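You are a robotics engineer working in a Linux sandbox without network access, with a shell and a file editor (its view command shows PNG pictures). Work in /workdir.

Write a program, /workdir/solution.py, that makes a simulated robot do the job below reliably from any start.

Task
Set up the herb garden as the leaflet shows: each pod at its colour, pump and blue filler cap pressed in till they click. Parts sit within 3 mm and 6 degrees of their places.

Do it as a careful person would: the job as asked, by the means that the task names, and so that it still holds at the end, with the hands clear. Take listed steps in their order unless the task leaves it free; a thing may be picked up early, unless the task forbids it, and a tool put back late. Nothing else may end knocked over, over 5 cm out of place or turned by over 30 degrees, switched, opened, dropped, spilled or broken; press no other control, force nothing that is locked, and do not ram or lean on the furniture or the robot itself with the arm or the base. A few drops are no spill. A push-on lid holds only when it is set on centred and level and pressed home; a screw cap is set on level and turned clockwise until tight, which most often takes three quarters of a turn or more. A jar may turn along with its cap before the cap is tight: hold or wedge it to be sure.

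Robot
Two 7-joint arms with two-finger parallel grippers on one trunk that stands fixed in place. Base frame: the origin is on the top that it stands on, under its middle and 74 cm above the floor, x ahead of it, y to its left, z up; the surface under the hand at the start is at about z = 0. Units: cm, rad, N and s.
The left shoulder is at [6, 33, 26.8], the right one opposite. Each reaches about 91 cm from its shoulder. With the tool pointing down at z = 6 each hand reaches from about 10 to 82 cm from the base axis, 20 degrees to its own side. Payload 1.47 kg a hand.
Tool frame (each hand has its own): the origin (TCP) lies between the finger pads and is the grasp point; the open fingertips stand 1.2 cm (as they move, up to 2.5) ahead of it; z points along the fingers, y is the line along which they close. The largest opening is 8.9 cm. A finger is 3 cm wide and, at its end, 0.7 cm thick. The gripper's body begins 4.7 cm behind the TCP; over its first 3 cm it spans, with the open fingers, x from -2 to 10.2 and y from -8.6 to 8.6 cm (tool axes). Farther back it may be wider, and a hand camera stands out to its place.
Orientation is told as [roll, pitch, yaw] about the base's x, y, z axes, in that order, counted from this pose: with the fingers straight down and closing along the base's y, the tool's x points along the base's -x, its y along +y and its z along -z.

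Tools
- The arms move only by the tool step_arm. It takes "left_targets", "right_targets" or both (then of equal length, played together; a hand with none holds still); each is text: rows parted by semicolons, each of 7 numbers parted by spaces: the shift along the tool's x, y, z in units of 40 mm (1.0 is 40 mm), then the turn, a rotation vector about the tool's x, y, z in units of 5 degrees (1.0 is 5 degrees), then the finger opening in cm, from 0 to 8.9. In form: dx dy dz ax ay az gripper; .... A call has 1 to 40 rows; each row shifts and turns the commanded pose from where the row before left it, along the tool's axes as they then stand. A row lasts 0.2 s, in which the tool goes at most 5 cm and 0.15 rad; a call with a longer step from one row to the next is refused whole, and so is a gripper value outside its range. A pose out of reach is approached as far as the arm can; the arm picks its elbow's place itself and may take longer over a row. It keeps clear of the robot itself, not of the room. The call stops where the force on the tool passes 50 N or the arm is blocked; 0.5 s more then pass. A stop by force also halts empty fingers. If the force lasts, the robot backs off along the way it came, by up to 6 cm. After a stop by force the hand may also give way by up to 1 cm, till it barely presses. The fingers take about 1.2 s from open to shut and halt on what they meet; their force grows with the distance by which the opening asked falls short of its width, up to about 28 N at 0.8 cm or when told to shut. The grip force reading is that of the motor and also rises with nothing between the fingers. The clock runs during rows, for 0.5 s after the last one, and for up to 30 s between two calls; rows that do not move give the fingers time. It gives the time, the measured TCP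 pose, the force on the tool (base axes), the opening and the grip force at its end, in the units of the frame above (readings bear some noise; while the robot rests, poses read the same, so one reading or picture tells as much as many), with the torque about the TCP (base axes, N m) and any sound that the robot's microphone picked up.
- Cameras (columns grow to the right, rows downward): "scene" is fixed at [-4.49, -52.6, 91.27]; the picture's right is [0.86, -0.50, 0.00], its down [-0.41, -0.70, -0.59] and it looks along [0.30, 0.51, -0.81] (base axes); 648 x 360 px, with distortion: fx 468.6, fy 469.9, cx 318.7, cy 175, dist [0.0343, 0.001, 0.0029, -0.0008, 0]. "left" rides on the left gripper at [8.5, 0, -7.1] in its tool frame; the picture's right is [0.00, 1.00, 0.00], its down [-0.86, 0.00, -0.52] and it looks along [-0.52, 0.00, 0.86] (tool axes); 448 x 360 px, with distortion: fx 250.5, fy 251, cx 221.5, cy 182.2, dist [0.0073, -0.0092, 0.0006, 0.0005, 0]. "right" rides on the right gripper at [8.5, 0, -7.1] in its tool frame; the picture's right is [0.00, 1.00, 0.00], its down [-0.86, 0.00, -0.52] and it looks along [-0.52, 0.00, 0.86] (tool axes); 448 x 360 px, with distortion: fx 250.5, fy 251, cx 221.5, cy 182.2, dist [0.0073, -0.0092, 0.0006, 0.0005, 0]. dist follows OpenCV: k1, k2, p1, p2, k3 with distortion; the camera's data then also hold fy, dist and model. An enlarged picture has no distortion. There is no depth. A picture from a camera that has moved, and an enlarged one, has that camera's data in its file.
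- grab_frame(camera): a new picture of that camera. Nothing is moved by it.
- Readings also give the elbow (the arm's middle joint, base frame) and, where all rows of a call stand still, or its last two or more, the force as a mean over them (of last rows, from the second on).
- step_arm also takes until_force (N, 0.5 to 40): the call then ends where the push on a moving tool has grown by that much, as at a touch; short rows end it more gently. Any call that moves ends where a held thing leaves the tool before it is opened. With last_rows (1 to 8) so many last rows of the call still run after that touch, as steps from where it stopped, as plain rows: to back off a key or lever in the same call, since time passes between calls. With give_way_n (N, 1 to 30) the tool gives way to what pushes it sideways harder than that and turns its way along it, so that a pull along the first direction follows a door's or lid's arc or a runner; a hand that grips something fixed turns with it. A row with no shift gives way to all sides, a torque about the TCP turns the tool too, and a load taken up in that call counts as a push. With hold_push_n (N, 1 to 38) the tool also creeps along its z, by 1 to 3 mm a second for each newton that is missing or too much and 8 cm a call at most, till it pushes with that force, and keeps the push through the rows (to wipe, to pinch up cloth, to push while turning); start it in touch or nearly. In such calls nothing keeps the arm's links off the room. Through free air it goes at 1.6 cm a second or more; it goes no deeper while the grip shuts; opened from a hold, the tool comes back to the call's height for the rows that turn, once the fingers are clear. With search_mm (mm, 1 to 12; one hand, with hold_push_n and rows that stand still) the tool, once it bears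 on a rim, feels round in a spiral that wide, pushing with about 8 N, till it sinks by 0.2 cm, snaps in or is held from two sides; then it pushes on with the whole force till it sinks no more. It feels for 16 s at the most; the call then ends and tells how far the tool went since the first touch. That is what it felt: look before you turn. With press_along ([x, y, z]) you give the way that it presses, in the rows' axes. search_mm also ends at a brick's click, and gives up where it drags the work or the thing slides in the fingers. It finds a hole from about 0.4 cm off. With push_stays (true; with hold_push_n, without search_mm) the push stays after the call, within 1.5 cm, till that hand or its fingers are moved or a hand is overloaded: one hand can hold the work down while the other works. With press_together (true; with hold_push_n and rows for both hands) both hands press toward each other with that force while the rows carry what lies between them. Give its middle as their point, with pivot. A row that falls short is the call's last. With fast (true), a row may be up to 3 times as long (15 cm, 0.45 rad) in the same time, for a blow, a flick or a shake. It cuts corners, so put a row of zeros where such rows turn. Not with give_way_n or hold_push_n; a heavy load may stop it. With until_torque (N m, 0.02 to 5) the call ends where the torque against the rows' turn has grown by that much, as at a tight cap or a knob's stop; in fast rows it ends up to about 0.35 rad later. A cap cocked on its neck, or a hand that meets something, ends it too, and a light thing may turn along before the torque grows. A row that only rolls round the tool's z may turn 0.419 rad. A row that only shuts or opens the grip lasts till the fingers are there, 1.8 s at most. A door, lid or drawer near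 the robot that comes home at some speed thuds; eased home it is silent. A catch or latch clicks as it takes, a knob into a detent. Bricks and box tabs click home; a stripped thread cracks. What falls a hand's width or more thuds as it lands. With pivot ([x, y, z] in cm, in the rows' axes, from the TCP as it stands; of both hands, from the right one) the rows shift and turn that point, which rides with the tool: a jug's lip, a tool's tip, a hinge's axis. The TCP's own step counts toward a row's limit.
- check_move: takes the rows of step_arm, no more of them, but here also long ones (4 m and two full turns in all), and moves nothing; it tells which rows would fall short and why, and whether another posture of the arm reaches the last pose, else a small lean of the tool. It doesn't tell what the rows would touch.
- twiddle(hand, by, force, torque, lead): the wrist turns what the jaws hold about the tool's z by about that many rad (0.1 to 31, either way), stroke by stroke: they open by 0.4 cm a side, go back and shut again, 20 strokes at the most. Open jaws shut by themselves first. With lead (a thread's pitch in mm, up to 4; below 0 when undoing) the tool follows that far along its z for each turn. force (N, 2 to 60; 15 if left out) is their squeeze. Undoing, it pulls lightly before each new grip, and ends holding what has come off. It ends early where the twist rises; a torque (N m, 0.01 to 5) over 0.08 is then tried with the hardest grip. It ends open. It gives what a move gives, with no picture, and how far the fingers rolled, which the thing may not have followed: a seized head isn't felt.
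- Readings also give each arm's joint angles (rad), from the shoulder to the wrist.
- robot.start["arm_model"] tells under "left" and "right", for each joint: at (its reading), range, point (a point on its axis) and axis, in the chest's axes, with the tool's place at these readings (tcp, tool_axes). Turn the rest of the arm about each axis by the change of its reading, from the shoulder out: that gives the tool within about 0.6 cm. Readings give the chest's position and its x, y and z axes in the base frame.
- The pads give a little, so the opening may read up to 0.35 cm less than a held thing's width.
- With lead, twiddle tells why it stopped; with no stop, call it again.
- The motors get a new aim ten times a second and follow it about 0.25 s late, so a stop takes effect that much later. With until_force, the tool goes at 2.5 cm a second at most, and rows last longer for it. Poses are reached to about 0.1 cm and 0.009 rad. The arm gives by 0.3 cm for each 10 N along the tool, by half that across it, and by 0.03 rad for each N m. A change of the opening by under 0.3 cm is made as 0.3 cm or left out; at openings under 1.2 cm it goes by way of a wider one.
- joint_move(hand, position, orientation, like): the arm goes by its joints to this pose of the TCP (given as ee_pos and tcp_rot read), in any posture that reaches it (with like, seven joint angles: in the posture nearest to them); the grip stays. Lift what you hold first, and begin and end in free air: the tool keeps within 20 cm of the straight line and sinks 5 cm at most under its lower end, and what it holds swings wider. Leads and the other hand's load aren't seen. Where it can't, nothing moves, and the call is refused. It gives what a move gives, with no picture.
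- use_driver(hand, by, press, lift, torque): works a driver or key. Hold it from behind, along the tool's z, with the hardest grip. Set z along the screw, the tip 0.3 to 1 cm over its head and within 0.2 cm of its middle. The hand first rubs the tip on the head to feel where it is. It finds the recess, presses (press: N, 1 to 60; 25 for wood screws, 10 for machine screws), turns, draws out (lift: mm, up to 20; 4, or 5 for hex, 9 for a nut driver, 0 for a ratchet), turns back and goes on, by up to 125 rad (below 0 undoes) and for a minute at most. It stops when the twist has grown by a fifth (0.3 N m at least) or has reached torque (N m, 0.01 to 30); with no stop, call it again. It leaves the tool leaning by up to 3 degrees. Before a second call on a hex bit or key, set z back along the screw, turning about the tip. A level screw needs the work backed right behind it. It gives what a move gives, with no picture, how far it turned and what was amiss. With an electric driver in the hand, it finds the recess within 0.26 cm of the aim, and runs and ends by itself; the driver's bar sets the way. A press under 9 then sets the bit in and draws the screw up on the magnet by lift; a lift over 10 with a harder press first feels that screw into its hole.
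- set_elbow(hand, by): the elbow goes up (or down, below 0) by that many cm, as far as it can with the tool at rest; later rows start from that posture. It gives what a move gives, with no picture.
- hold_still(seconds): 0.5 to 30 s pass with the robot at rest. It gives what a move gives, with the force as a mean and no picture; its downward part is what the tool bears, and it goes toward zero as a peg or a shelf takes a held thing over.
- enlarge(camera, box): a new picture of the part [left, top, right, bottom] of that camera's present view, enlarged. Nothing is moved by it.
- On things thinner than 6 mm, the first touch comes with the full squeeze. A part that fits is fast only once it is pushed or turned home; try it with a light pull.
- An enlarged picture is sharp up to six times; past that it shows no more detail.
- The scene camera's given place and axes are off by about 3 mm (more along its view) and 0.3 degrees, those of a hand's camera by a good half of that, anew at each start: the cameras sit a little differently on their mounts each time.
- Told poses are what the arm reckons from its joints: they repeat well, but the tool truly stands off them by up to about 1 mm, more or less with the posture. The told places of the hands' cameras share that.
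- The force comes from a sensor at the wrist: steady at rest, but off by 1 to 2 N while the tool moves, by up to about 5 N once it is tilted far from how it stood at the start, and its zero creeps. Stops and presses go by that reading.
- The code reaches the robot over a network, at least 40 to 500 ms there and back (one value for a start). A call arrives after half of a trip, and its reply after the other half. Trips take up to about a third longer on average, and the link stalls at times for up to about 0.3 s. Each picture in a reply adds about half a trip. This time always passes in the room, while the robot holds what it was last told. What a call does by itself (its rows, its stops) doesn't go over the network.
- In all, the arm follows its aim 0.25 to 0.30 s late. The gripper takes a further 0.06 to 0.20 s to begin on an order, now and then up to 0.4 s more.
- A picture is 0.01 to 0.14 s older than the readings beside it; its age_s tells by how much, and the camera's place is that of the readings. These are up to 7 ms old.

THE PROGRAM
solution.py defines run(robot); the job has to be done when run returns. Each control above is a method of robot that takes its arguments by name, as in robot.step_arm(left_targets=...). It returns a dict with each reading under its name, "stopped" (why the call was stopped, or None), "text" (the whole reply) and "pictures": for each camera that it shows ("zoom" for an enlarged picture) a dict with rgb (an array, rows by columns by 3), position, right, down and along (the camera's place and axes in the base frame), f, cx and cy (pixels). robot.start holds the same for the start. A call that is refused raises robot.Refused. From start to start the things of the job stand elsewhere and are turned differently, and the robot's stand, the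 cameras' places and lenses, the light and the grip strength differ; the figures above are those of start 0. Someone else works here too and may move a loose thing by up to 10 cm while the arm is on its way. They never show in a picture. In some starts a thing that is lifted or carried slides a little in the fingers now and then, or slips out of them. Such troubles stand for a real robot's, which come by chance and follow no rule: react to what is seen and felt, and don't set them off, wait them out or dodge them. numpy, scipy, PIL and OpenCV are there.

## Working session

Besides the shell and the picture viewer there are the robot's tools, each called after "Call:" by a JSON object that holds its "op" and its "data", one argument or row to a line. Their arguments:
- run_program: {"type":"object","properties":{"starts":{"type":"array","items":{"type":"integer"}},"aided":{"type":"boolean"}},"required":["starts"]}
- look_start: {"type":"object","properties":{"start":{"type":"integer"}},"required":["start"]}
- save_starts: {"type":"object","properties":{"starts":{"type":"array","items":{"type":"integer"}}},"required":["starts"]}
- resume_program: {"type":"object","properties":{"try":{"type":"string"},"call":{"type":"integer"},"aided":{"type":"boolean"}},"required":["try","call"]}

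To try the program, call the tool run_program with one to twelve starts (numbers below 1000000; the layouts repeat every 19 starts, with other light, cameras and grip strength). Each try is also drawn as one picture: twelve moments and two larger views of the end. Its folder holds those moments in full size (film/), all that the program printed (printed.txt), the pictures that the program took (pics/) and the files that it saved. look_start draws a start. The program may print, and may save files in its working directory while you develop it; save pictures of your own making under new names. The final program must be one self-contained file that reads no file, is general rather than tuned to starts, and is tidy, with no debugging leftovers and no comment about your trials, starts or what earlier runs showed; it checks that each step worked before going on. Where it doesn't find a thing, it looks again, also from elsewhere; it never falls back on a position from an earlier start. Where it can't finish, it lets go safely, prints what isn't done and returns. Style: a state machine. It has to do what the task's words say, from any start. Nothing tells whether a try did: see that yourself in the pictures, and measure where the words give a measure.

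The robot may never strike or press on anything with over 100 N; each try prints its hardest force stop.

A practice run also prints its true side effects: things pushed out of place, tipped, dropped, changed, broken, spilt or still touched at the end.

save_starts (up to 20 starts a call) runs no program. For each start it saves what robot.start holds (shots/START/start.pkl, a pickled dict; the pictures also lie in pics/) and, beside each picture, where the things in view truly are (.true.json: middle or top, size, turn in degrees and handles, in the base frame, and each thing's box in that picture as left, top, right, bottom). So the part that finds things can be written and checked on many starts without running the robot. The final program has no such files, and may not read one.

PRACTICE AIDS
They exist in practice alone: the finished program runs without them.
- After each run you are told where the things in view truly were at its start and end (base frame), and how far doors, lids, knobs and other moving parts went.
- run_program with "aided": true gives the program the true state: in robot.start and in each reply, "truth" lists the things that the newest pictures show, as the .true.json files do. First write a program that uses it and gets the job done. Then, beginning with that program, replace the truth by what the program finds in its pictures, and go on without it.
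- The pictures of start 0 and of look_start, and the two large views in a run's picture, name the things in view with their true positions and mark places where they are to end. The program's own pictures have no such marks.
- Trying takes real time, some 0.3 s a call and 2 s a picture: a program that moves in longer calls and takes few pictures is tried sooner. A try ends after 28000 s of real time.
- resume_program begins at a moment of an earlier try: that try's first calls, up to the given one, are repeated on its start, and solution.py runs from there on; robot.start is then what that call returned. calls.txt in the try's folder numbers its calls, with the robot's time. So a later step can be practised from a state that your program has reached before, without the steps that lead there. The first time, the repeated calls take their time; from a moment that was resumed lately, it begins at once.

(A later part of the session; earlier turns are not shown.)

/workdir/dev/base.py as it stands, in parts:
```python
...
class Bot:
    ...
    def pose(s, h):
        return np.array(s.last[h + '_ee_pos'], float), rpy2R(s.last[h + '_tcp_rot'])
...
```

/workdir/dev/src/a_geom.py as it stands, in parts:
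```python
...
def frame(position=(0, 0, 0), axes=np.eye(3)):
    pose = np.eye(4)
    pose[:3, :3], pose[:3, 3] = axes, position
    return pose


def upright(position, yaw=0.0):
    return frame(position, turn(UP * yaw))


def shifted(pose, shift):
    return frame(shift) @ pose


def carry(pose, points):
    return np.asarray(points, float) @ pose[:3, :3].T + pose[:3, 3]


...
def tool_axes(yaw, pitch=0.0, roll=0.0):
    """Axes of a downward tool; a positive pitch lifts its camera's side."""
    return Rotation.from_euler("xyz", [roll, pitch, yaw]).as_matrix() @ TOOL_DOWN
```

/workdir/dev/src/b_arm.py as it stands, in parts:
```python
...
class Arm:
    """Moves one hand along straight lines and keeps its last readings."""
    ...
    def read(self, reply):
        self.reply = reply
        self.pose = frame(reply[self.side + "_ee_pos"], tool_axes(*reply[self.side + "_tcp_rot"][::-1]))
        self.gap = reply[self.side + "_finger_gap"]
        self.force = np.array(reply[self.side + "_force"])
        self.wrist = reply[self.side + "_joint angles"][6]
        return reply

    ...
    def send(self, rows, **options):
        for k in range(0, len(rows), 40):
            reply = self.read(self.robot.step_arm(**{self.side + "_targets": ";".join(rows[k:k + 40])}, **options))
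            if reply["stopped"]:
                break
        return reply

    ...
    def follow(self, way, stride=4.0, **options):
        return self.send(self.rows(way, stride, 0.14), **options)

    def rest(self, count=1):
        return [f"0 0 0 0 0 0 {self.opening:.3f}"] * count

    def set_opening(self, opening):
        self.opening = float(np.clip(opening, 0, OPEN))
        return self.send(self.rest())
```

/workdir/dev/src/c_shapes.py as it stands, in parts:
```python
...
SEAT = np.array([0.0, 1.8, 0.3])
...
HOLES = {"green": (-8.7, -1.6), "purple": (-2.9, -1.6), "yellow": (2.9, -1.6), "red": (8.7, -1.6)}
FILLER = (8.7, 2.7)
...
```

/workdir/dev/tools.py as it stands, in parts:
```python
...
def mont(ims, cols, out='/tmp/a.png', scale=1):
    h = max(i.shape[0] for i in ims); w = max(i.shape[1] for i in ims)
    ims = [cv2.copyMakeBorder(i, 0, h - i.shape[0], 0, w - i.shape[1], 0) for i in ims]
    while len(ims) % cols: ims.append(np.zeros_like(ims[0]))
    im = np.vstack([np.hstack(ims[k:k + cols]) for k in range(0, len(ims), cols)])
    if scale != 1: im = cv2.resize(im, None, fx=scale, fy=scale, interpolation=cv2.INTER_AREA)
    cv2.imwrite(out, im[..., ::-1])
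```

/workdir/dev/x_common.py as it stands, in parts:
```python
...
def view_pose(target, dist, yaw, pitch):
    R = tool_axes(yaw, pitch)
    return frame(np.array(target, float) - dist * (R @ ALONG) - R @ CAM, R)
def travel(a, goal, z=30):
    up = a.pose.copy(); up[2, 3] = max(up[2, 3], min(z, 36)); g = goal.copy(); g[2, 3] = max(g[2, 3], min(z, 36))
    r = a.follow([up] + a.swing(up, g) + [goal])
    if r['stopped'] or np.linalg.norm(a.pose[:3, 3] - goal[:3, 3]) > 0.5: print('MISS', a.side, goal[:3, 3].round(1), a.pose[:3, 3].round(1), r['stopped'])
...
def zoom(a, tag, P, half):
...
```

```bash
cd /workdir/dev && cat x_common.py tools.py vt.py e1.py
```

```text
import pickle
CAM = np.array([8.5, 0, -7.1]); ALONG = np.array([-0.516, 0, 0.8566])
def view_pose(target, dist, yaw, pitch):
    R = tool_axes(yaw, pitch)
    return frame(np.array(target, float) - dist * (R @ ALONG) - R @ CAM, R)
def travel(a, goal, z=30):
    up = a.pose.copy(); up[2, 3] = max(up[2, 3], min(z, 36)); g = goal.copy(); g[2, 3] = max(g[2, 3], min(z, 36))
    r = a.follow([up] + a.swing(up, g) + [goal])
    if r['stopped'] or np.linalg.norm(a.pose[:3, 3] - goal[:3, 3]) > 0.5: print('MISS', a.side, goal[:3, 3].round(1), a.pose[:3, 3].round(1), r['stopped'])
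SHOTS = []
def zoom(a, tag, P, half):
    T = a.pose; R = T[:3, :3]; d = np.array(P, float) - carry(T, CAM)
    z = d @ R @ ALONG; u = 221.5 + 250.5 * (d @ R[:, 1]) / z; v = 182.2 + 251 * (d @ R @ np.array([-0.8566, 0, -0.516])) / z
    w = min(224, 250.5 * half / z); h = w * 360 / 448
    u = np.clip(u, w, 448 - w); v = np.clip(v, h, 360 - h)
    r = a.robot.enlarge(camera=a.side, box=[int(u - w), int(v - h), int(u + w), int(v + h)])
    SHOTS.append(dict(tag=tag, side=a.side, pic=r['pictures']['zoom'], tool=T.copy(), gap=a.gap, truth=r.get('truth')))
    pickle.dump(SHOTS, open('shots.pkl', 'wb'))
    return r
import pickle, numpy as np, cv2
exec(open('/workdir/dev/src/a_geom.py').read())
def proj(pic, P):
    d = np.asarray(P) - pic['position']
    x, y, z = d @ pic['right'], d @ pic['down'], d @ pic['along']
    return np.stack([pic['cx'] + pic['f'] * x / z, pic['cy'] + pic.get('fy', pic['f']) * y / z], -1)
def rect(pic, o, a, b, ur, vr, s, step=1, gamma=0.7, label=''):
    U, V = np.meshgrid(np.arange(ur[0] * s, ur[1] * s) / s, np.arange(vr[0] * s, vr[1] * s) / s)
    uv = proj(pic, np.asarray(o) + U[..., None] * a + V[..., None] * b).astype(np.float32)
    im = cv2.remap(pic['rgb'], uv[..., 0], uv[..., 1], cv2.INTER_CUBIC)
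    im = (255 * (im / 255.) ** gamma).astype(np.uint8); g = im.copy()
    for k in np.arange(np.ceil(ur[0]), ur[1], step): cv2.line(g, (int((k - ur[0]) * s), 0), (int((k - ur[0]) * s), 9999), (0, 255, 0) if k else (255, 0, 0), 1)
    for k in np.arange(np.ceil(vr[0]), vr[1], step): cv2.line(g, (0, int((k - vr[0]) * s)), (9999, int((k - vr[0]) * s)), (0, 255, 0) if k else (255, 0, 0), 1)
    im = cv2.addWeighted(im, 0.6, g, 0.4, 0); cv2.putText(im, label, (3, 14), 0, 0.5, (255, 255, 0), 1)
    return im
def mont(ims, cols, out='/tmp/a.png', scale=1):
    h = max(i.shape[0] for i in ims); w = max(i.shape[1] for i in ims)
    ims = [cv2.copyMakeBorder(i, 0, h - i.shape[0], 0, w - i.shape[1], 0) for i in ims]
    while len(ims) % cols: ims.append(np.zeros_like(ims[0]))
    im = np.vstack([np.hstack(ims[k:k + cols]) for k in range(0, len(ims), cols)])
    if scale != 1: im = cv2.resize(im, None, fx=scale, fy=scale, interpolation=cv2.INTER_AREA)
    cv2.imwrite(out, im[..., ::-1])
import pickle, time, glob
for _f in ('a_geom','b_arm','c_shapes','d_vision'): exec(open(f'/workdir/dev/src/{_f}.py').read())
_s=open('/workdir/dev/tools.py').read().split('\n',2)[2]; exec(_s)
def mkview(s, off=(0,0,0), block=True):
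    p=s['pic']; C=frame(p['position']+s['tool'][:3,:3]@np.array(off),np.array([p['right'],p['down'],p['along']]).T)
    b=Shape()
    if block: b.add(hand_shape(s['gap']),s['tool']); b.planes=b.planes[:8]
    return View(p['rgb'],C,p['f'],(p['cx'],p['cy']),b)
def overlay(view, items, k=2, label='', gamma=0.8):
    im=cv2.resize((255*(view.rgb/255.)**gamma).astype(np.uint8),None,fx=k,fy=k,interpolation=cv2.INTER_CUBIC)
    for shape,pose in items:
        pts,_,off,w=edge_offsets(shape,pose,view,0.06)
        if not len(pts): continue
        for (u,v),ww in zip((view.project(pts)[0]+0.5)*k-0.5,w):
            cv2.circle(im,(int(round(u*16)),int(round(v*16))),20,(0,255,0) if ww>0.4 else (255,0,0),-1,cv2.LINE_AA,4)
    cv2.putText(im,label,(3,16),0,0.55,(255,255,0),2)
    return im
def desc(T):
    y,l=split(T[:3,:3]); return '%s yaw %.1f tilt %.1f'%(T[:3,3].round(2),np.degrees(y),np.degrees(tilt_of(T)))
def run(robot):
    L, R = Arm(robot, 'left'), Arm(robot, 'right')
    tr = robot.start['truth']
    def T(n, i=0):
        t = [t for t in tr if n in t['name']][i]; return upright([*t['centre'][:2], 0], np.radians(t['yaw']))
    tank, deck, hood, post = T('tank'), T('deck'), T('hood'), T('post')
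    pump = upright([29.7, 37.9, 0], np.radians(-92))
    def top(a, tag, P, half, yaw, d=34, pitch=0.54):
        travel(a, view_pose(P, d, yaw, pitch), 26); zoom(a, tag, P, half)
    travel(R, view_pose([30, -40, 0], 45, -0.8, 0.54), 36)
    top(L, 'tank', carry(tank, [0, 0, 7.2]), 14, 0.0, 30); zoom(L, 'seat', carry(tank, [0, 2.5, 3]), 7)
    top(L, 'tank2', carry(tank, [0, 2, 3]), 9, 0.0, 30, -0.2)
    top(L, 'leaf', [50, 0, 10], 40, 0.0, 42, 0.2)
    top(L, 'deck', carry(deck, [0, 0, 2]), 13, 0.5, 34)
    top(L, 'hood', carry(hood, [0, 0, 3]), 13, 0.8, 36)
    top(L, 'pump', carry(pump, [0, 0, 5]), 4, 1.0, 34)
    top(L, 'post', carry(post, [0, 0, 15]), 3, 1.0, 25)
    top(R, 'pod', carry(T('purple'), [0, 0, 5]), 4, -0.8, 25)
    r = zoom(R, 'board', [27, -30, 1], 22)
    rgb = r['pictures']['zoom']['rgb'].astype(float); pic = r['pictures']['zoom']
    v, u = np.nonzero(rgb[..., 2] - rgb[..., 0] > 50); u, v = np.median(u), np.median(v)
    d = pic['along'] + pic['right'] * (u - pic['cx']) / pic['f'] + pic['down'] * (v - pic['cy']) / pic['f']
    cap = pic['position'] + d * (2 - pic['position'][2]) / d[2]; print('cap', cap)
    def grab(a, P, yaw, gap, tipz):
        a.opening = gap
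        g = frame([P[0], P[1], tipz + 2.45], tool_axes(yaw))
        travel(a, shifted(g, [0, 0, 8]), 26); zoom(a, 'hover', [P[0], P[1], tipz + 1], 6)
        a.follow([g], stride=1.5); a.set_opening(0); print('gap', a.gap, a.force)
        r = a.follow([shifted(g, [0, 0, 8])], stride=1.0); print('lift', r['stopped'], a.force)
        return g
    def back(a, g, gap):
        travel(a, shifted(g, [0, 0, 8]), 26); a.follow([g], stride=1.0); a.set_opening(gap); a.follow([shifted(g, [0, 0, 8])])
    def show(a, o, tag, half, dz, yaws):
        s = a.outward
        for yaw in yaws:
            travel(a, frame([36, s * 16, 30], tool_axes(yaw)), 30)
            zoom(a, 'own_' + tag, carry(a.pose, [0, 0, dz]), 5)
            zoom(o, 'side_' + tag, carry(a.pose, [0, 0, dz]), half); SHOTS[-1]['held'] = a.pose.copy(); SHOTS[-1]['held_gap'] = a.gap
    def watch(o):
        s = o.outward
        travel(o, view_pose([36, -s * 16, 26], 38, -s * 1.57, -0.85), 30)
    watch(R)
    ty = np.radians(-92)
    for tag, P, yaw, gap, tip, half, dz in (
            ('pump', pump[:3, 3], ty + np.pi / 2 + np.pi, 6, 3.5, 5, 2.5),
            ('post', post[:3, 3], ty + np.pi / 2 + np.pi, 5, 11.5, 11, 5),
            ('hood', carry(hood, [0, 0.5, 0]), ty + np.pi / 2 + np.pi, 5, 1.6, 12, 2),
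            ('deck', carry(deck, [0, 2.5, 0]), ty + np.pi, 4, 2.6, 14, 3)):
        g = grab(L, P, yaw, gap, tip); show(L, R, tag, half, dz, (np.pi, np.pi / 2)); back(L, g, gap)
    travel(R, view_pose([30, -40, 0], 45, -0.8, 0.54), 36)
    watch(L)
    dome = [t for t in tr if 'dome' in t['name'] and abs(t['centre'][1] + 29.6) < 1][0]['centre']
    cone = [t for t in tr if 'cone' in t['name'] and abs(t['centre'][1] + 18.6) < 1][0]['centre']
    for tag, P, yaw, gap, tip, half, dz in (
            ('pod', T('purple')[:3, 3], -np.pi / 2, 5.5, 3.9, 4, 3),
            ('cone', cone, -np.pi / 2, 4, 4.0, 4, 3),
            ('dome', dome, -np.pi, 5.5, 1.6, 4, 2),
            ('cap', cap, -np.pi, 4.5, 1.1, 3, 2)):
        g = grab(R, P, yaw, gap, tip); show(R, L, tag, half, dz, (-np.pi, -np.pi / 2)); back(R, g, gap)
    pickle.dump(SHOTS, open('shots.pkl', 'wb'))
```

```bash
cd /workdir && ls start0/pics shots/0 shots/0/pics runs/007_start12 | head -80; cat shots/0/pics/000_scene.true.json | head -c 3500
```

```text
runs/007_start12:
calls.txt
film
film.png
pics
printed.txt
shots.pkl
solution.py

shots/0:
pics
start.pkl

shots/0/pics:
000_left.json
000_left.png
000_left.true.json
000_right.json
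000_right.png
000_right.true.json
000_scene.json
000_scene.png
000_scene.true.json

start0/pics:
000_left.json
000_left.png
000_right.json
000_right.png
000_scene.json
000_scene.png
{"time_s": 0.0, "things": [{"name": "herb garden tank", "centre": [25.1, 4.2, 3.6], "size": [24.0, 12.4, 7.2], "yaw": 179.0, "tilt": 0, "foot_top_z": [0.0, 7.2], "box": [247, 129, 361, 216]}, {"name": "garden deck", "centre": [39.5, 34.4, 2.8], "size": [24.0, 10.0, 3.5], "yaw": -93.0, "tilt": 0, "foot_top_z": [1.0, 4.5], "box": [266, 49, 336, 115]}, {"name": "green basil pod", "centre": [34.6, -13.9, 3.1], "size": [4.0, 4.0, 4.3], "yaw": -93.0, "tilt": 0, "foot_top_z": [0.9, 5.2], "box": [378, 205, 397, 223]}, {"name": "seeded peat cone", "centre": [24.6, -13.7, 3.1], "size": [2.4, 2.4, 4.6], "yaw": 148.0, "tilt": 0, "foot_top_z": [0.8, 5.4], "box": [342, 226, 353, 244]}, {"name": "sprouting dome", "centre": [14.6, -10.9, 2.0], "size": [4.0, 4.0, 3.0], "yaw": -147.0, "tilt": 16, "foot_top_z": [-0.2, 4.2], "box": [290, 241, 310, 262]}, {"name": "purple thyme pod", "centre": [34.3, -19.5, 3.1], "size": [4.0, 4.0, 4.3], "yaw": -93.0, "tilt": 0, "foot_top_z": [0.9, 5.2], "box": [391, 225, 411, 244]}, {"name": "seeded peat cone", "centre": [24.3, -19.2, 3.1], "size": [2.4, 2.4, 4.6], "yaw": -101.0, "tilt": 0, "foot_top_z": [0.8, 5.4], "box": [355, 247, 366, 266]}, {"name": "yellow chives pod", "centre": [34.0, -25.1, 3.1], "size": [4.0, 4.0, 4.3], "yaw": -93.0, "tilt": 0, "foot_top_z": [0.9, 5.2], "box": [406, 247, 426, 267]}, {"name": "seeded peat cone", "centre": [29.2, -19.2, 3.1], "size": [2.4, 2.4, 4.6], "yaw": 42.0, "tilt": 0, "foot_top_z": [0.8, 5.4], "box": [374, 237, 386, 255]}, {"name": "sprouting dome", "centre": [19.0, -24.2, 2.3], "size": [4.0, 4.0, 3.0], "yaw": -93.0, "tilt": 0, "foot_top_z":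 [0.8, 3.8], "box": [342, 282, 361, 304]}, {"name": "red chilli pod", "centre": [33.7, -30.7, 3.1], "size": [4.0, 4.0, 4.3], "yaw": -93.0, "tilt": 0, "foot_top_z": [0.9, 5.2], "box": [421, 270, 443, 291]}, {"name": "seeded peat cone", "centre": [26.2, -30.2, 3.1], "size": [2.4, 2.4, 4.6], "yaw": -93.0, "tilt": 0, "foot_top_z": [0.8, 5.4], "box": [394, 288, 407, 305]}, {"name": "sprouting dome", "centre": [18.7, -29.8, 2.3], "size": [4.0, 4.0, 3.0], "yaw": -93.0, "tilt": 0, "foot_top_z": [0.8, 3.8], "box": [356, 306, 376, 330]}, {"name": "lamp post", "centre": [28.6, 27.0, 8.0], "size": [2.8, 1.8, 14.4], "yaw": -93.0, "tilt": 0, "foot_top_z": [0.8, 15.2], "box": [268, 70, 281, 113]}, {"name": "grow lamp hood", "centre": [24.4, 35.3, 3.0], "size": [20.0, 11.0, 2.9], "yaw": -93.0, "tilt": 0, "foot_top_z": [1.5, 4.4], "box": [216, 75, 270, 131]}, {"name": "garden pump", "centre": [29.5, 43.0, 3.4], "size": [4.0, 2.8, 5.2], "yaw": -93.0, "tilt": 0, "foot_top_z": [0.8, 6.0], "box": [245, 60, 261, 83]}]}
```

View /workdir/start0/pics/000_scene.png

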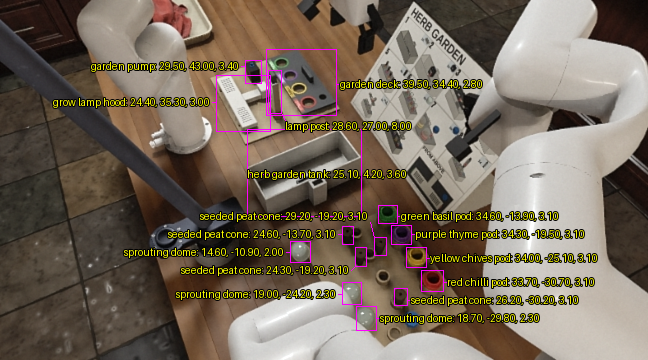

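```bash
cd /workdir/dev && cat > /tmp/t1.py <<'E'
exec(open('/workdir/dev/vt.py').read())
S=pickle.load(open('/workdir/runs/007_start12/shots.pkl','rb'))
ims=[cv2.resize(S[i]['pic']['rgb'],None,fx=1.5,fy=1.5,interpolation=cv2.INTER_CUBIC) for i in (3,9,0,4)]
mont(ims,2)
E
python /tmp/t1.py
```

```text
(no output)
```

View /tmp/a.png

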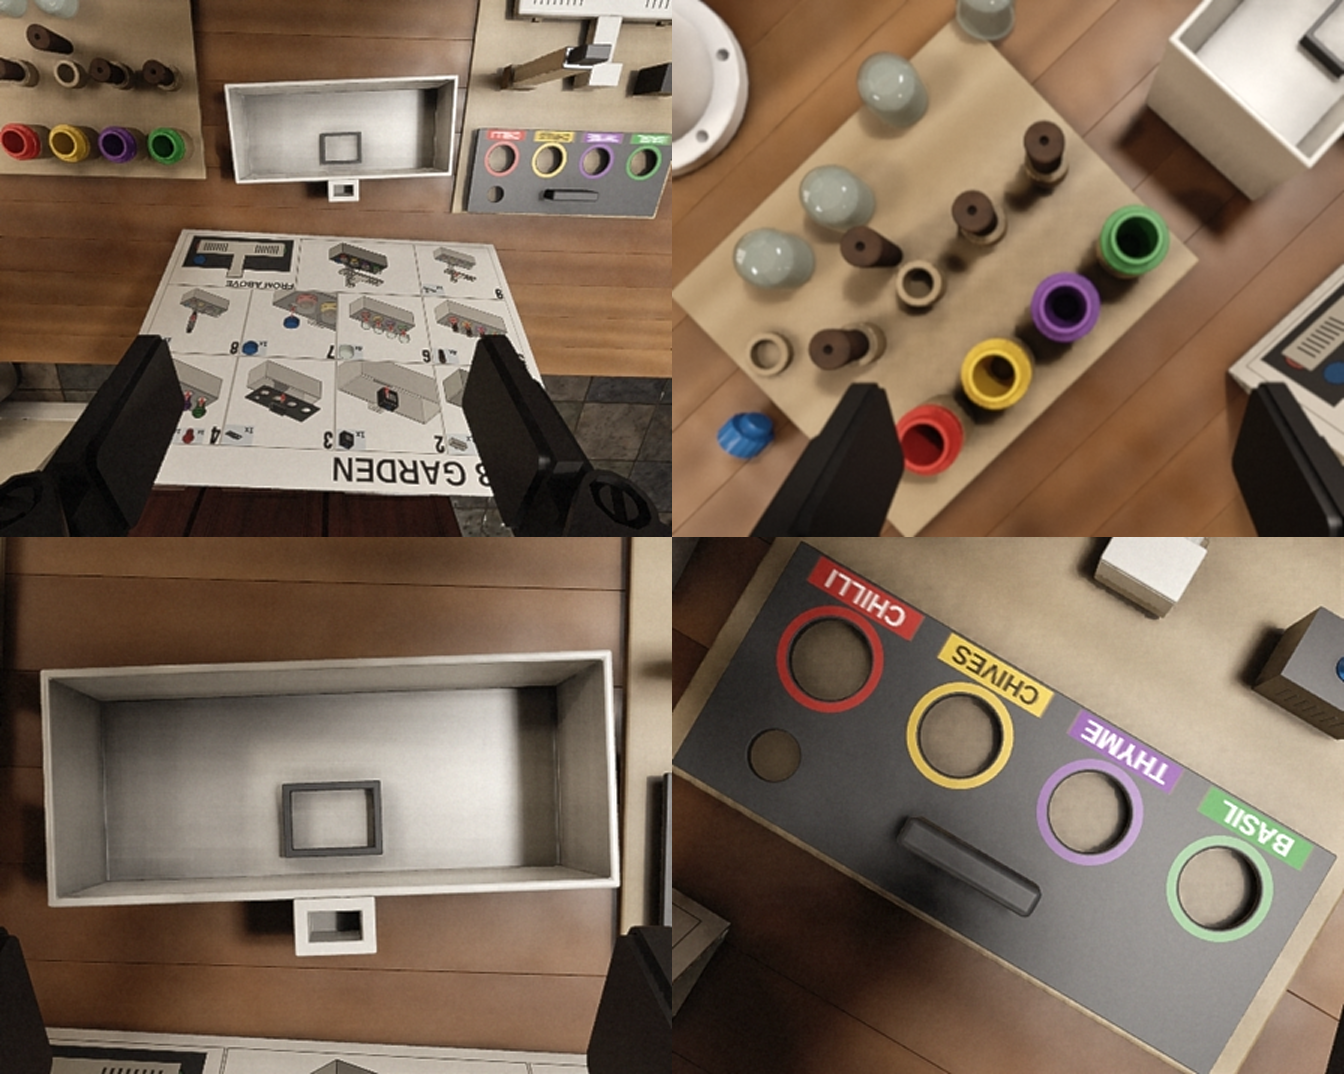

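```bash
cd /workdir && ls runs/002_start4/pics runs/003_start4/pics runs/004_start5/pics runs/005_start5/pics | grep png | head -80
```

```text
000_left.png
000_right.png
000_scene.png
003_left.png
004_zoom.png
005_zoom.png
007_zoom.png
008_zoom.png
009_zoom.png
000_left.png
000_right.png
000_scene.png
004_zoom.png
005_zoom.png
006_zoom.png
007_zoom.png
008_zoom.png
009_zoom.png
012_zoom.png
014_zoom.png
017_zoom.png
019_zoom.png
022_zoom.png
026_zoom.png
028_zoom.png
031_zoom.png
033_zoom.png
035_zoom.png
038_zoom.png
000_left.png
000_right.png
000_scene.png
034_right.png
035_zoom.png
037_right.png
038_zoom.png
041_right.png
042_zoom.png
044_right.png
045_zoom.png
000_left.png
000_right.png
000_scene.png
274_zoom.png
278_zoom.png
281_zoom.png
285_zoom.png
```

```bash
cd /workdir && cat > /tmp/t2.py <<'E'
exec(open('/workdir/dev/tools.py').read())
ims=[cv2.imread('/workdir/runs/003_start4/pics/%03d_zoom.png'%k)[::-1,::-1,::-1] for k in (4,5,6,7,8,9)]
mont(ims,3)
E
python /tmp/t2.py
```

```text
(no output)
```

View /tmp/a.png

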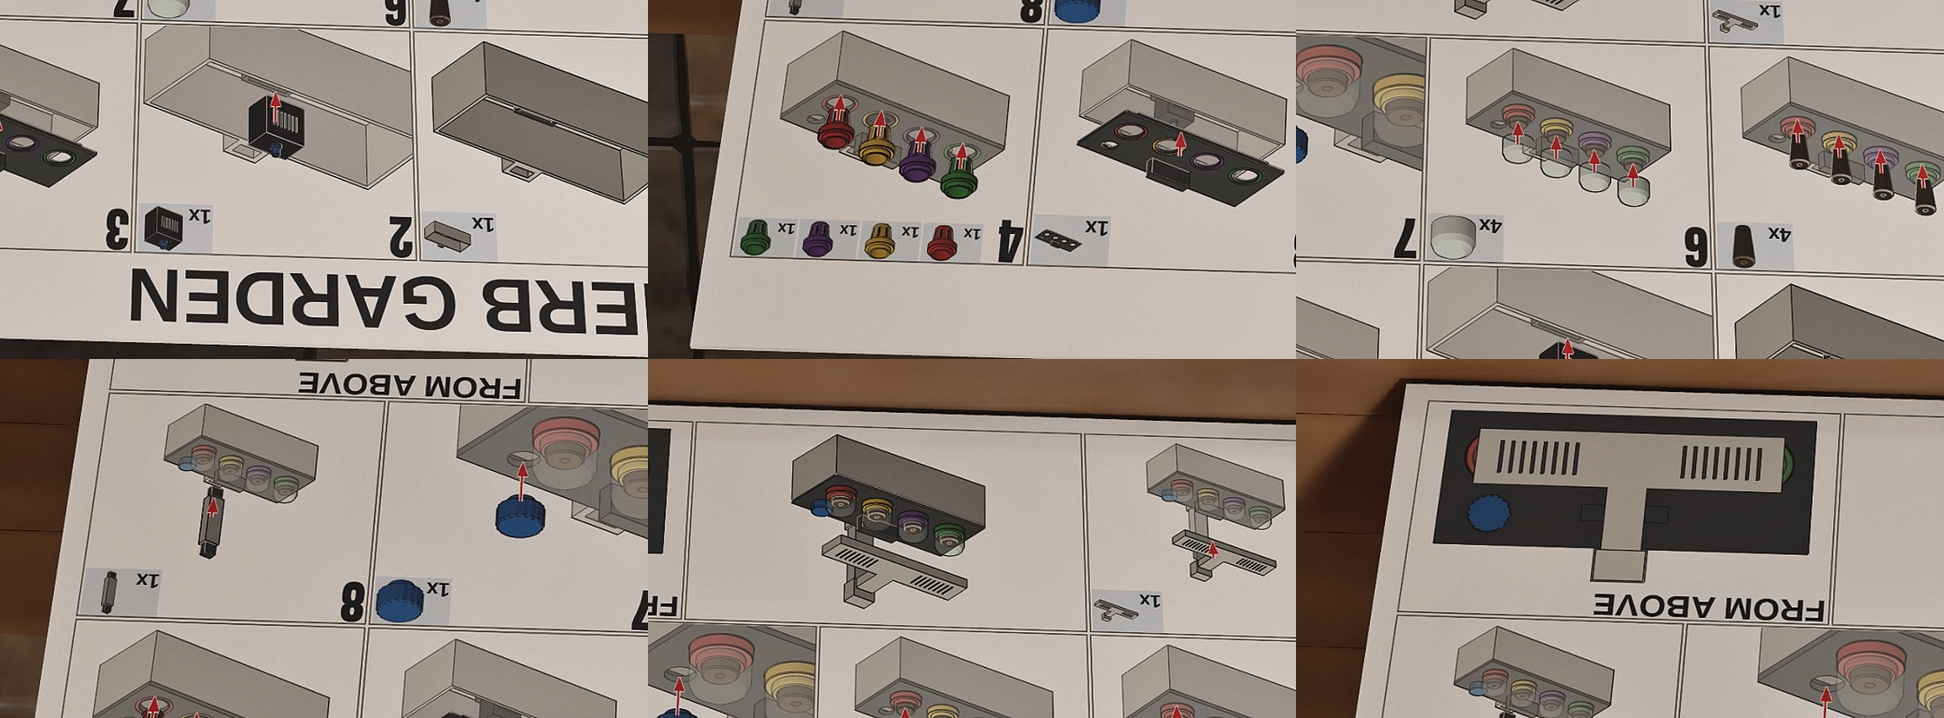

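```bash
cd /workdir/dev && cat > build.sh <<'E'
#!/bin/bash
# build.sh [dev files...]  : src a..d + given files ; with no args all of src
cd /workdir/dev
if [ $# -eq 0 ]; then cat src/*.py > ../solution.py; else cat "$@" > ../solution.py; fi
python -m py_compile ../solution.py && wc -l ../solution.py
E
chmod +x build.sh
cat > e2.py <<'E'
def run(robot):
    L, R = Arm(robot, 'left'), Arm(robot, 'right')
    tr = robot.start['truth']
    def T(n, i=0):
        t = [t for t in tr if n in t['name']][i]; return upright([*t['centre'][:2], t['foot_top_z'][0]], np.radians(t['yaw']))
    tank = T('tank') @ frame([0, -1.2, 0]); deck = T('deck'); hood = T('hood') @ frame([0, 4.3, 0]); post = T('post'); pump = T('pump')
    def say(a, tag, r):
        import re
        print(tag, a.pose[:3, 3].round(2), 'F', a.force.round(1), 'gap', a.gap, 'stop', r['stopped'], '|', r['text'][-160:].replace('\n', ' ') if 'sound' in r['text'].lower() or 'click' in r['text'] or 'touch' in r['text'] else '')
    def G(p, yaw): return frame(p, tool_axes(yaw))
    def pick(a, tag, part, g, gap):
        a.opening = gap; t = part @ g
        travel(a, shifted(t, [0, 0, 8]), 28); zoom(a, tag + '_hover', carry(t, [0, 0, 2]), 7)
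        r = a.follow([t], stride=1.5); r = a.set_opening(0); say(a, tag + ' grip', r)
        r = a.follow([shifted(t, [0, 0, 8])], stride=1.0); zoom(a, tag + '_held', carry(a.pose, [0, 0, 3]), 7)
    def place(a, tag, target, g, gap, hover=3, over=0.5, press=0, half=8):
        t = target @ g
        travel(a, shifted(t, [0, 0, hover]), 30); zoom(a, tag + '_over', target[:3, 3], half)
        r = a.follow([shifted(t, [0, 0, -over])], stride=0.3, until_force=5); say(a, tag + ' down %.2f' % (a.pose[2, 3] - t[2, 3]), r)
        if r['stopped'] and a.pose[2, 3] - t[2, 3] > 0.9:
            r = a.send(a.rest(5), hold_push_n=10, search_mm=4); say(a, tag + ' search %s' % (a.pose[:3, 3] - t[:3, 3]).round(2), r); print(r['text'])
        if press:
            for f in (10, 20, 30, 38):
                r = a.send(a.rest(5), hold_push_n=f); say(a, tag + ' press %d %.2f' % (f, a.pose[2, 3] - t[2, 3]), r)
                if 'click' in r['text']: print(r['text']); break
        a.set_opening(gap); a.follow([shifted(a.pose, [0, 0, 8])]); r = zoom(a, tag + '_after', target[:3, 3], half)
        print('  truth', [(x['name'], x['centre'], x['yaw'], x['tilt'], x['foot_top_z']) for x in r['truth'] if tag[:3] in x['name'] or 'tank' in x['name']])
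    travel(R, view_pose([25, -30, 0], 40, -1.2, .54), 36)
    r = zoom(R, 'board', [25, -30, 1], 22)
    rgb = r['pictures']['zoom']['rgb'].astype(float); pic = r['pictures']['zoom']
    v, u = np.nonzero(rgb[..., 2] - rgb[..., 0] > 50); u, v = np.median(u), np.median(v)
    d = pic['along'] + pic['right'] * (u - pic['cx']) / pic['f'] + pic['down'] * (v - pic['cy']) / pic['f']
    cap = pic['position'] + d * (2.6 - pic['position'][2]) / d[2]; print('cap', cap)
    g = G([0, 0, 2.2 + 2.45], -np.pi / 2)
    pick(L, 'pump', pump, g, 6); place(L, 'pump', tank @ frame(SEAT), g, 5.2, hover=8, press=1)
    g = G([0, 2.6, 1.7 + 2.45], np.pi)
    pick(L, 'deck', deck, g, 4); place(L, 'deck', tank @ frame([0, 0, 6.6]), g, 3, half=14)
    travel(L, view_pose([30, 35, 0], 45, 0.8, .54), 36)
    for c in HOLES:
        pod = T(c); g = G([0, 0, 3.0 + 2.45], 0)
        pick(R, 'pod', frame(pod[:3, 3]), g, 5.5)
        place(R, 'pod', frame(carry(tank, [*HOLES[c], 7.6 - 2.7]), np.eye(3)) @ upright([0, 0, 0], np.pi / 2 * (c in ('purple', 'yellow'))), g, 4.8, hover=4)
    for k, c in enumerate(HOLES):
        g = G([0, 0, 3.4 + 2.5], 0)
        pick(R, 'cone', frame(T('cone', k)[:3, 3]), g, 4)
        place(R, 'cone', frame(carry(tank, [*HOLES[c], 7.6 + 1.7 - 3.4])), g, 3.2, hover=4, over=0)
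    for k, c in ((1, 'green'), (2, 'yellow')):
        g = G([0, 0, 0.9 + 2.45], np.pi if k == 1 else np.pi)
        pick(R, 'dome', frame(T('dome', k)[:3, 3]), G([0, 0, 0.9 + 2.45], 0), 5.5)
        place(R, 'dome', frame(carry(tank, [*HOLES[c], 8.6])), G([0, 0, 0.9 + 2.45], 0), 4.8, hover=4)
    g = G([0, 0, 0.8 + 2.5], 0)
    pick(R, 'cap', frame([cap[0], cap[1], 0.9]), g, 4.5)
    place(R, 'cap', upright(carry(tank, [*FILLER, 7.0]), np.pi / 2), g, 3.6, press=1)
    travel(R, view_pose([25, -40, 0], 45, -1.2, .54), 36)
    g = G([0, 0, 10.2 + 2.5], -np.pi / 2)
    pick(L, 'post', post, g, 5); place(L, 'post', tank @ frame([0, 6.2, 5.0]), g, 4, hover=4)
    g = G([0, -3.8, 0.1 + 2.5], -np.pi / 2)
    pick(L, 'hood', hood, g, 5); place(L, 'hood', tank @ frame([0, 6.2, 17.2]), g, 4, hover=4, half=12)
E
./build.sh src/a_geom.py src/b_arm.py src/c_shapes.py x_common.py e2.py
```

```text
458 ../solution.py
```

Call:
{"op": "run_program", "data": {
  "starts": [0],
  "aided": true
}}

```text
start 0: the program ran to its end; ended at 382 s after 198 calls; force stops 0; side effects: none; picture: runs/008_start0/film.png
truly, at the start (base frame, cm): herb garden tank middle [25.1, 4.2, 3.6], turned 179.0 degrees; garden deck middle [39.5, 34.4, 2.8], turned -93.0 degrees; green basil pod middle [34.6, -13.9, 3.1], turned -93.0 degrees; seeded peat cone middle [24.6, -13.7, 3.1], turned 148.0 degrees; sprouting dome middle [14.6, -10.9, 2.0], turned -147.0 degrees; purple thyme pod middle [34.3, -19.5, 3.1], turned -93.0 degrees; seeded peat cone middle [24.3, -19.2, 3.1], turned -101.0 degrees; yellow chives pod middle [34.0, -25.1, 3.1], turned -93.0 degrees; seeded peat cone middle [29.2, -19.2, 3.1], turned 42.0 degrees; sprouting dome middle [19.0, -24.2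, 2.3], turned -93.0 degrees; red chilli pod middle [33.7, -30.7, 3.1], turned -93.0 degrees; seeded peat cone middle [26.2, -30.2, 3.1], turned -93.0 degrees; sprouting dome middle [18.7, -29.8, 2.3], turned -93.0 degrees; lamp post middle [28.6, 27.0, 8.0], turned -93.0 degrees; grow lamp hood middle [24.4, 35.3, 3.0], turned -93.0 degrees; garden pump middle [29.5, 43.0, 3.4], turned -93.0 degrees
truly, at the end (base frame, cm): herb garden tank middle [25.0, 4.2, 3.6], turned 179.0 degrees; garden deck middle [25.1, 5.5, 8.2], turned 179.0 degrees; green basil pod middle [33.8, 6.9, 7.0], turned -84.0 degrees; seeded peat cone middle [33.9, 6.9, 7.6], turned 145.0 degrees; sprouting dome middle [14.6, -10.9, 2.0], turned -147.0 degrees; purple thyme pod middle [28.0, 6.9, 7.0], turned -8.0 degrees; seeded peat cone middle [27.9, 7.0, 7.6], turned -101.0 degrees; sprouting dome middle [16.5, -37.9, 2.0], turned 97.0 degrees; yellow chives pod middle [22.2, 7.1, 7.0], turned -8.0 degrees; seeded peat cone middle [22.2, 7.2, 7.6], turned 45.0 degrees; sprouting dome middle [19.0, -24.2, 2.3], turned -93.0 degrees; red chilli pod middle [16.5, 7.2, 7.0], turned -94.0 degrees; seeded peat cone middle [16.5, 7.1, 7.6], turned -94.0 degrees; sprouting dome middle [18.7, -29.8, 2.3], turned -93.0 degrees; lamp post middle [24.9, -0.6, 12.0], turned 179.0 degrees; grow lamp hood middle [25.0, 4.0, 18.0], turned 179.0 degrees
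| 
cap press 30 -0.23 [16.4   2.86 10.07] F [ -7.  -13.7  30. ] gap 0.0 stop None | 
cap press 38 -0.23 [16.4   2.86 10.07] F [ -8.5 -16.   35.7] gap 0.0 stop None | 
  truth [('herb garden tank', [25.0, 4.2, 3.6], 179.0, 0, [0.0, 7.2])]
post grip [28.6  26.96 13.52] F [ 0.  -0.2  0.7] gap 2.79 stop None | 
post down 2.17 [25.1  -0.77 19.87] F [0.1 0.5 0.8] gap 2.79 stop stopped in row 9 (left hand): the force on the tool changed by as much as was asked; the commanded pose now lies on the row's line, as far along as the tool got | 
post search [-0.15 -0.14 -0.23] [24.86 -0.94 17.47] F [0.4 0.8 0.8] gap 2.79 stop stopped in row 5 (left hand): it sank and bears again, or is held from two sides; the commanded pose is now the measured one | , [0.0, 1.0, 0.0], [0.0, 0.0, 1.0]] stopped in row 5 (left hand): it sank and bears again, or is held from two sides; the commanded pose is now the measured one
clock: 357.1
left_ee_pos: [24.86, -0.94, 17.47]
left_tcp_rot: [-0.003, 0.002, 1.546]
left_force: [0.4, 0.8, 0.8]
left_mean force: [-0.01, 0.79, 6.07]
left_ft_torque: [-0.03, 0.07, -0.01]
left_finger_gap: 2.79
left_gripper_force: 27.5
left_joint angles: [0.421, -0.255, 0.623, 2.421, 0.182, 0.934, -0.675]
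left_elbow: [1.79, 31.51, 56.21]
right_ee_pos: [26.17, -43.32, 34.54]
right_tcp_rot: [-0.002, 0.541, -1.206]
right_force: [0.0, -0.2, 0.4]
right_mean force: [0.08, -0.28, 0.27]
right_ft_torque: [-0.01, -0.02, 0.01]
right_finger_gap: 3.59
right_gripper_force: 0.0
right_joint angles: [1.192, -1.552, -0.787, 2.108, -0.431, 2.126, -1.232]
right_elbow: [-1.41, -61.5, 31.09]
left joints allow a turn about the tool's z of: [2.443, -4.363]
the left tool went since the first touch: [-0.27, -0.11, -2.39]
chest position: [0.01, 0.0, 26.81]
chest axes: [[1.0, 0.0, 0.0], [0.0, 1.0, 0.0], [0.0, 0.0, 1.0]]
stopped in row 5 (left hand): it sank and bears again, or is held from two sides; the commanded pose is now the measured one
  truth [('herb garden tank', [25.0, 4.2, 3.6], 179.0, 0, [0.0, 7.2]), ('lamp post', [24.9, -0.8, 12.0], 179.0, 0, [4.8, 19.2])]
hood grip [24.96 35.21  4.15] F [0.  0.  0.2] gap 2.6 stop None | 
hood down -0.40 [24.98  3.01 19.4 ] F [-0.1  0.3  0.4] gap 2.6 stop stopped in row 15 (left hand): the force on the tool changed by as much as was asked; the commanded pose now lies on the row's line, as far along as the tool got | 
  truth [('herb garden tank', [25.0, 4.2, 3.6], 179.0, 0, [0.0, 7.2]), ('grow lamp hood', [25.0, 4.0, 18.0], 179.0, 4, [16.2, 19.8])]
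```

```bash
cd /workdir && cut -c1-330 runs/008_start0/printed.txt | head -100 | sed 's/stopped in row [0-9]* ([a-z]* hand)://; s/the force on the tool changed by as much as was asked.*/TOUCH/' | grep -v '^right_\|^left_\|^chest' | cut -c1-250
```

```text
cap [ 25.91272085 -34.79184966   2.6       ]
pump grip [29.49 43.01  5.41] F [0.5 0.1 0.5] gap 4.01 stop None | 
pump down 0.45 [25.09  3.6   5.4 ] F [0.4 0.2 0.5] gap 4.01 stop  TOUCH
pump press 10 0.43 [25.09  3.58  5.38] F [-2.   1.3  9.9] gap 4.01 stop None | 
pump press 20 0.31 [25.08  3.61  5.26] F [-5.3  5.4 19.2] gap 4.01 stop None | 
pump press 30 0.29 [25.08  3.6   5.24] F [-8.5 10.3 29.7] gap 4.01 stop None | 
pump press 38 -0.20 [25.07  3.45  4.75] F [-8.9  8.2 33.2] gap 4.01 stop None | 
  truth [('herb garden tank', [25.0, 4.2, 3.6], 179.0, 0, [0.0, 7.2]), ('garden pump', [25.0, 3.6, 3.3], 179.0, 0, [0.7, 5.9])]
deck grip [42.15 34.19  5.06] F [ 0.4  0.6 -0.2] gap 1.2 stop None | 
deck down 0.50 [25.12  2.75 11.25] F [0.8 0.6 0.8] gap 1.2 stop  TOUCH
  truth [('herb garden tank', [25.0, 4.2, 3.6], 179.0, 0, [0.0, 7.2]), ('garden deck', [25.1, 5.1, 8.6], 180.0, 4, [6.5, 10.7])]
pod grip [ 34.56 -13.89   6.26] F [0.2 0.1 0.9] gap 4.01 stop None | 
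pod down 0.27 [33.77  6.75 10.62] F [0.2 0.  0.4] gap 4.01 stop  TOUCH
  truth [('herb garden tank', [25.0, 4.2, 3.6], 179.0, 0, [0.0, 7.2]), ('green basil pod', [33.9, 6.7, 7.3], -94.0, 4, [5.0, 9.6]), ('purple thyme pod', [34.3, -19.6, 3.1], -93.0, 0, [0.9, 5.2]), ('yellow chives pod', [34.0, -25.1, 3.1], -93.0, 0, [0
pod grip [ 34.37 -19.42   6.39] F [ 0.  -0.5  0.6] gap 4.01 stop None | 
pod down 0.20 [28.09  6.97 10.55] F [ 0.1 -0.3  0.5] gap 4.01 stop  TOUCH
  truth [('herb garden tank', [25.0, 4.2, 3.6], 179.0, 0, [0.0, 7.2]), ('green basil pod', [33.9, 6.7, 7.3], -95.0, 4, [5.0, 9.6]), ('purple thyme pod', [28.0, 6.8, 7.3], -4.0, 4, [5.0, 9.6]), ('yellow chives pod', [34.0, -25.2, 3.1], -93.0, 0, [0.9,
pod grip [ 34.1  -25.07   6.35] F [ 0.1 -0.3  0.5] gap 4.01 stop None | 
pod down 0.23 [22.3   7.07 10.58] F [-0.3 -0.6  1.2] gap 4.01 stop  TOUCH
  truth [('herb garden tank', [25.0, 4.2, 3.6], 179.0, 0, [0.0, 7.2]), ('green basil pod', [33.9, 6.8, 7.3], -95.0, 4, [5.0, 9.6]), ('purple thyme pod', [28.1, 6.9, 7.3], -4.0, 4, [5.0, 9.6]), ('yellow chives pod', [22.3, 6.9, 7.3], -4.0, 4, [5.0, 9.
pod grip [ 33.76 -30.73   6.34] F [ 0.  -0.5  0.3] gap 4.01 stop None | 
pod down -0.05 [16.59  7.28 10.3 ] F [ 0.4 -0.4  0.8] gap 4.01 stop  TOUCH
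  truth [('herb garden tank', [25.0, 4.2, 3.6], 179.0, 0, [0.0, 7.2]), ('green basil pod', [33.8, 6.9, 7.0], -87.0, 0, [4.9, 9.2]), ('purple thyme pod', [28.1, 6.9, 7.0], -8.0, 0, [4.9, 9.2]), ('yellow chives pod', [22.2, 7.2, 7.0], -6.0, 0, [4.9, 9.
cone grip [ 24.62 -13.61   6.68] F [ 0.  -0.3  0.2] gap 2.32 stop None | 
cone down -0.01 [33.83  6.94 11.79] F [-0.1 -0.6 -0.1] gap 2.32 stop None | 
  truth [('herb garden tank', [25.0, 4.2, 3.6], 179.0, 0, [0.0, 7.2]), ('seeded peat cone', [33.8, 6.9, 7.6], 145.0, 0, [5.3, 9.9]), ('seeded peat cone', [24.3, -19.2, 3.1], -101.0, 0, [0.8, 5.4]), ('seeded peat cone', [29.2, -19.2, 3.1], 42.0, 0, [0
cone grip [ 24.41 -19.18   6.69] F [ 0.3 -0.4  0.3] gap 2.28 stop None | 
cone down -0.01 [27.97  6.92 11.79] F [ 0.  -0.6 -0.1] gap 2.28 stop None | 
  truth [('herb garden tank', [25.0, 4.2, 3.6], 179.0, 0, [0.0, 7.2]), ('seeded peat cone', [33.8, 6.9, 7.6], 145.0, 0, [5.3, 9.9]), ('seeded peat cone', [27.9, 6.9, 7.6], -101.0, 0, [5.3, 9.9]), ('seeded peat cone', [29.2, -19.2, 3.1], 42.0, 0, [0.8
cone grip [ 29.3  -19.13   6.79] F [ 0.3 -0.4  0. ] gap 2.32 stop None | 
cone down 0.01 [22.22  7.04 11.81] F [ 0.4 -0.2  0.2] gap 2.32 stop None | 
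  truth [('herb garden tank', [25.0, 4.2, 3.6], 179.0, 0, [0.0, 7.2]), ('seeded peat cone', [33.8, 6.9, 7.6], 145.0, 0, [5.3, 9.9]), ('seeded peat cone', [27.9, 6.9, 7.6], -101.0, 0, [5.3, 9.9]), ('seeded peat cone', [22.2, 7.0, 7.6], 41.0, 0, [5.3, 
cone grip [ 26.18 -30.22   6.76] F [ 0.2 -0.3  0.2] gap 2.32 stop None | 
cone down -0.02 [16.53  7.06 11.78] F [-0.1 -0.4  0.2] gap 2.32 stop None | 
  truth [('herb garden tank', [25.0, 4.2, 3.6], 179.0, 0, [0.0, 7.2]), ('seeded peat cone', [33.8, 6.9, 7.6], 145.0, 0, [5.3, 9.9]), ('seeded peat cone', [27.9, 6.9, 7.6], -101.0, 0, [5.3, 9.9]), ('seeded peat cone', [22.2, 7.0, 7.6], 41.0, 0, [5.3, 
dome grip [ 19.16 -24.06   6.91] F [ 0.5 -0.5  0.3] gap 0.0 stop None | 
dome down 0.32 [33.81  6.88 12.27] F [-0.1 -0.4  0.2] gap 0.0 stop  TOUCH
  truth [('herb garden tank', [25.0, 4.2, 3.6], 179.0, 0, [0.0, 7.2]), ('sprouting dome', [14.6, -10.9, 2.0], -147.0, 16, [-0.2, 4.2]), ('sprouting dome', [19.0, -24.2, 2.3], -93.0, 0, [0.8, 3.8]), ('sprouting dome', [18.7, -29.8, 2.3], -93.0, 0, [0.
MISS right [ 18.7 -29.8  12.2] [ 18.5 -29.8  25.8] None
dome grip [ 18.5  -29.72  25.77] F [ 0.1 -0.7  0.1] gap 0.0 stop None | 
dome down 0.35 [22.33  7.12 12.3 ] F [ 0.3 -0.3  0.8] gap 0.0 stop  TOUCH
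  truth [('herb garden tank', [25.0, 4.2, 3.6], 179.0, 0, [0.0, 7.2]), ('sprouting dome', [14.6, -10.9, 2.0], -147.0, 16, [-0.2, 4.2]), ('sprouting dome', [19.0, -24.2, 2.3], -93.0, 0, [0.8, 3.8]), ('sprouting dome', [18.7, -29.8, 2.3], -93.0, 0, [0.
cap grip [ 25.92 -34.77   5.9 ] F [ 0.2 -0.6 -0.1] gap 0.0 stop None | 
cap down -0.22 [16.38  2.85 10.08] F [-0.6 -0.5  0.9] gap 0.0 stop  TOUCH
cap press 10 -0.22 [16.39  2.85 10.08] F [-2.2 -4.4  9.6] gap 0.0 stop None | 
cap press 20 -0.23 [16.4   2.86 10.07] F [-3.9 -8.2 18.3] gap 0.0 stop None | 
cap press 30 -0.23 [16.4   2.86 10.07] F [ -7.  -13.7  30. ] gap 0.0 stop None | 
cap press 38 -0.23 [16.4   2.86 10.07] F [ -8.5 -16.   35.7] gap 0.0 stop None | 
  truth [('herb garden tank', [25.0, 4.2, 3.6], 179.0, 0, [0.0, 7.2])]
post grip [28.6  26.96 13.52] F [ 0.  -0.2  0.7] gap 2.79 stop None | 
post down 2.17 [25.1  -0.77 19.87] F [0.1 0.5 0.8] gap 2.79 stop  TOUCH
post search [-0.15 -0.14 -0.23] [24.86 -0.94 17.47] F [0.4 0.8 0.8] gap 2.79 stop  it sank and bears again, or is held from two sides; the commanded pose is now the measured one | , [0.0, 1.0, 0.0], [0.0, 0.0, 1.0]] stopped in row 5 (left hand): it s
clock: 357.1
left joints allow a turn about the tool's z of: [2.443, -4.363]
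the left tool went since the first touch: [-0.27, -0.11, -2.39]
 it sank and bears again, or is held from two sides; the commanded pose is now the measured one
  truth [('herb garden tank', [25.0, 4.2, 3.6], 179.0, 0, [0.0, 7.2]), ('lamp post', [24.9, -0.8, 12.0], 179.0, 0, [4.8, 19.2])]
hood grip [24.96 35.21  4.15] F [0.  0.  0.2] gap 2.6 stop None | 
hood down -0.40 [24.98  3.01 19.4 ] F [-0.1  0.3  0.4] gap 2.6 stop  TOUCH
  truth [('herb garden tank', [25.0, 4.2, 3.6], 179.0, 0, [0.0, 7.2]), ('grow lamp hood', [25.0, 4.0, 18.0], 179.0, 4, [16.2, 19.8])]
```

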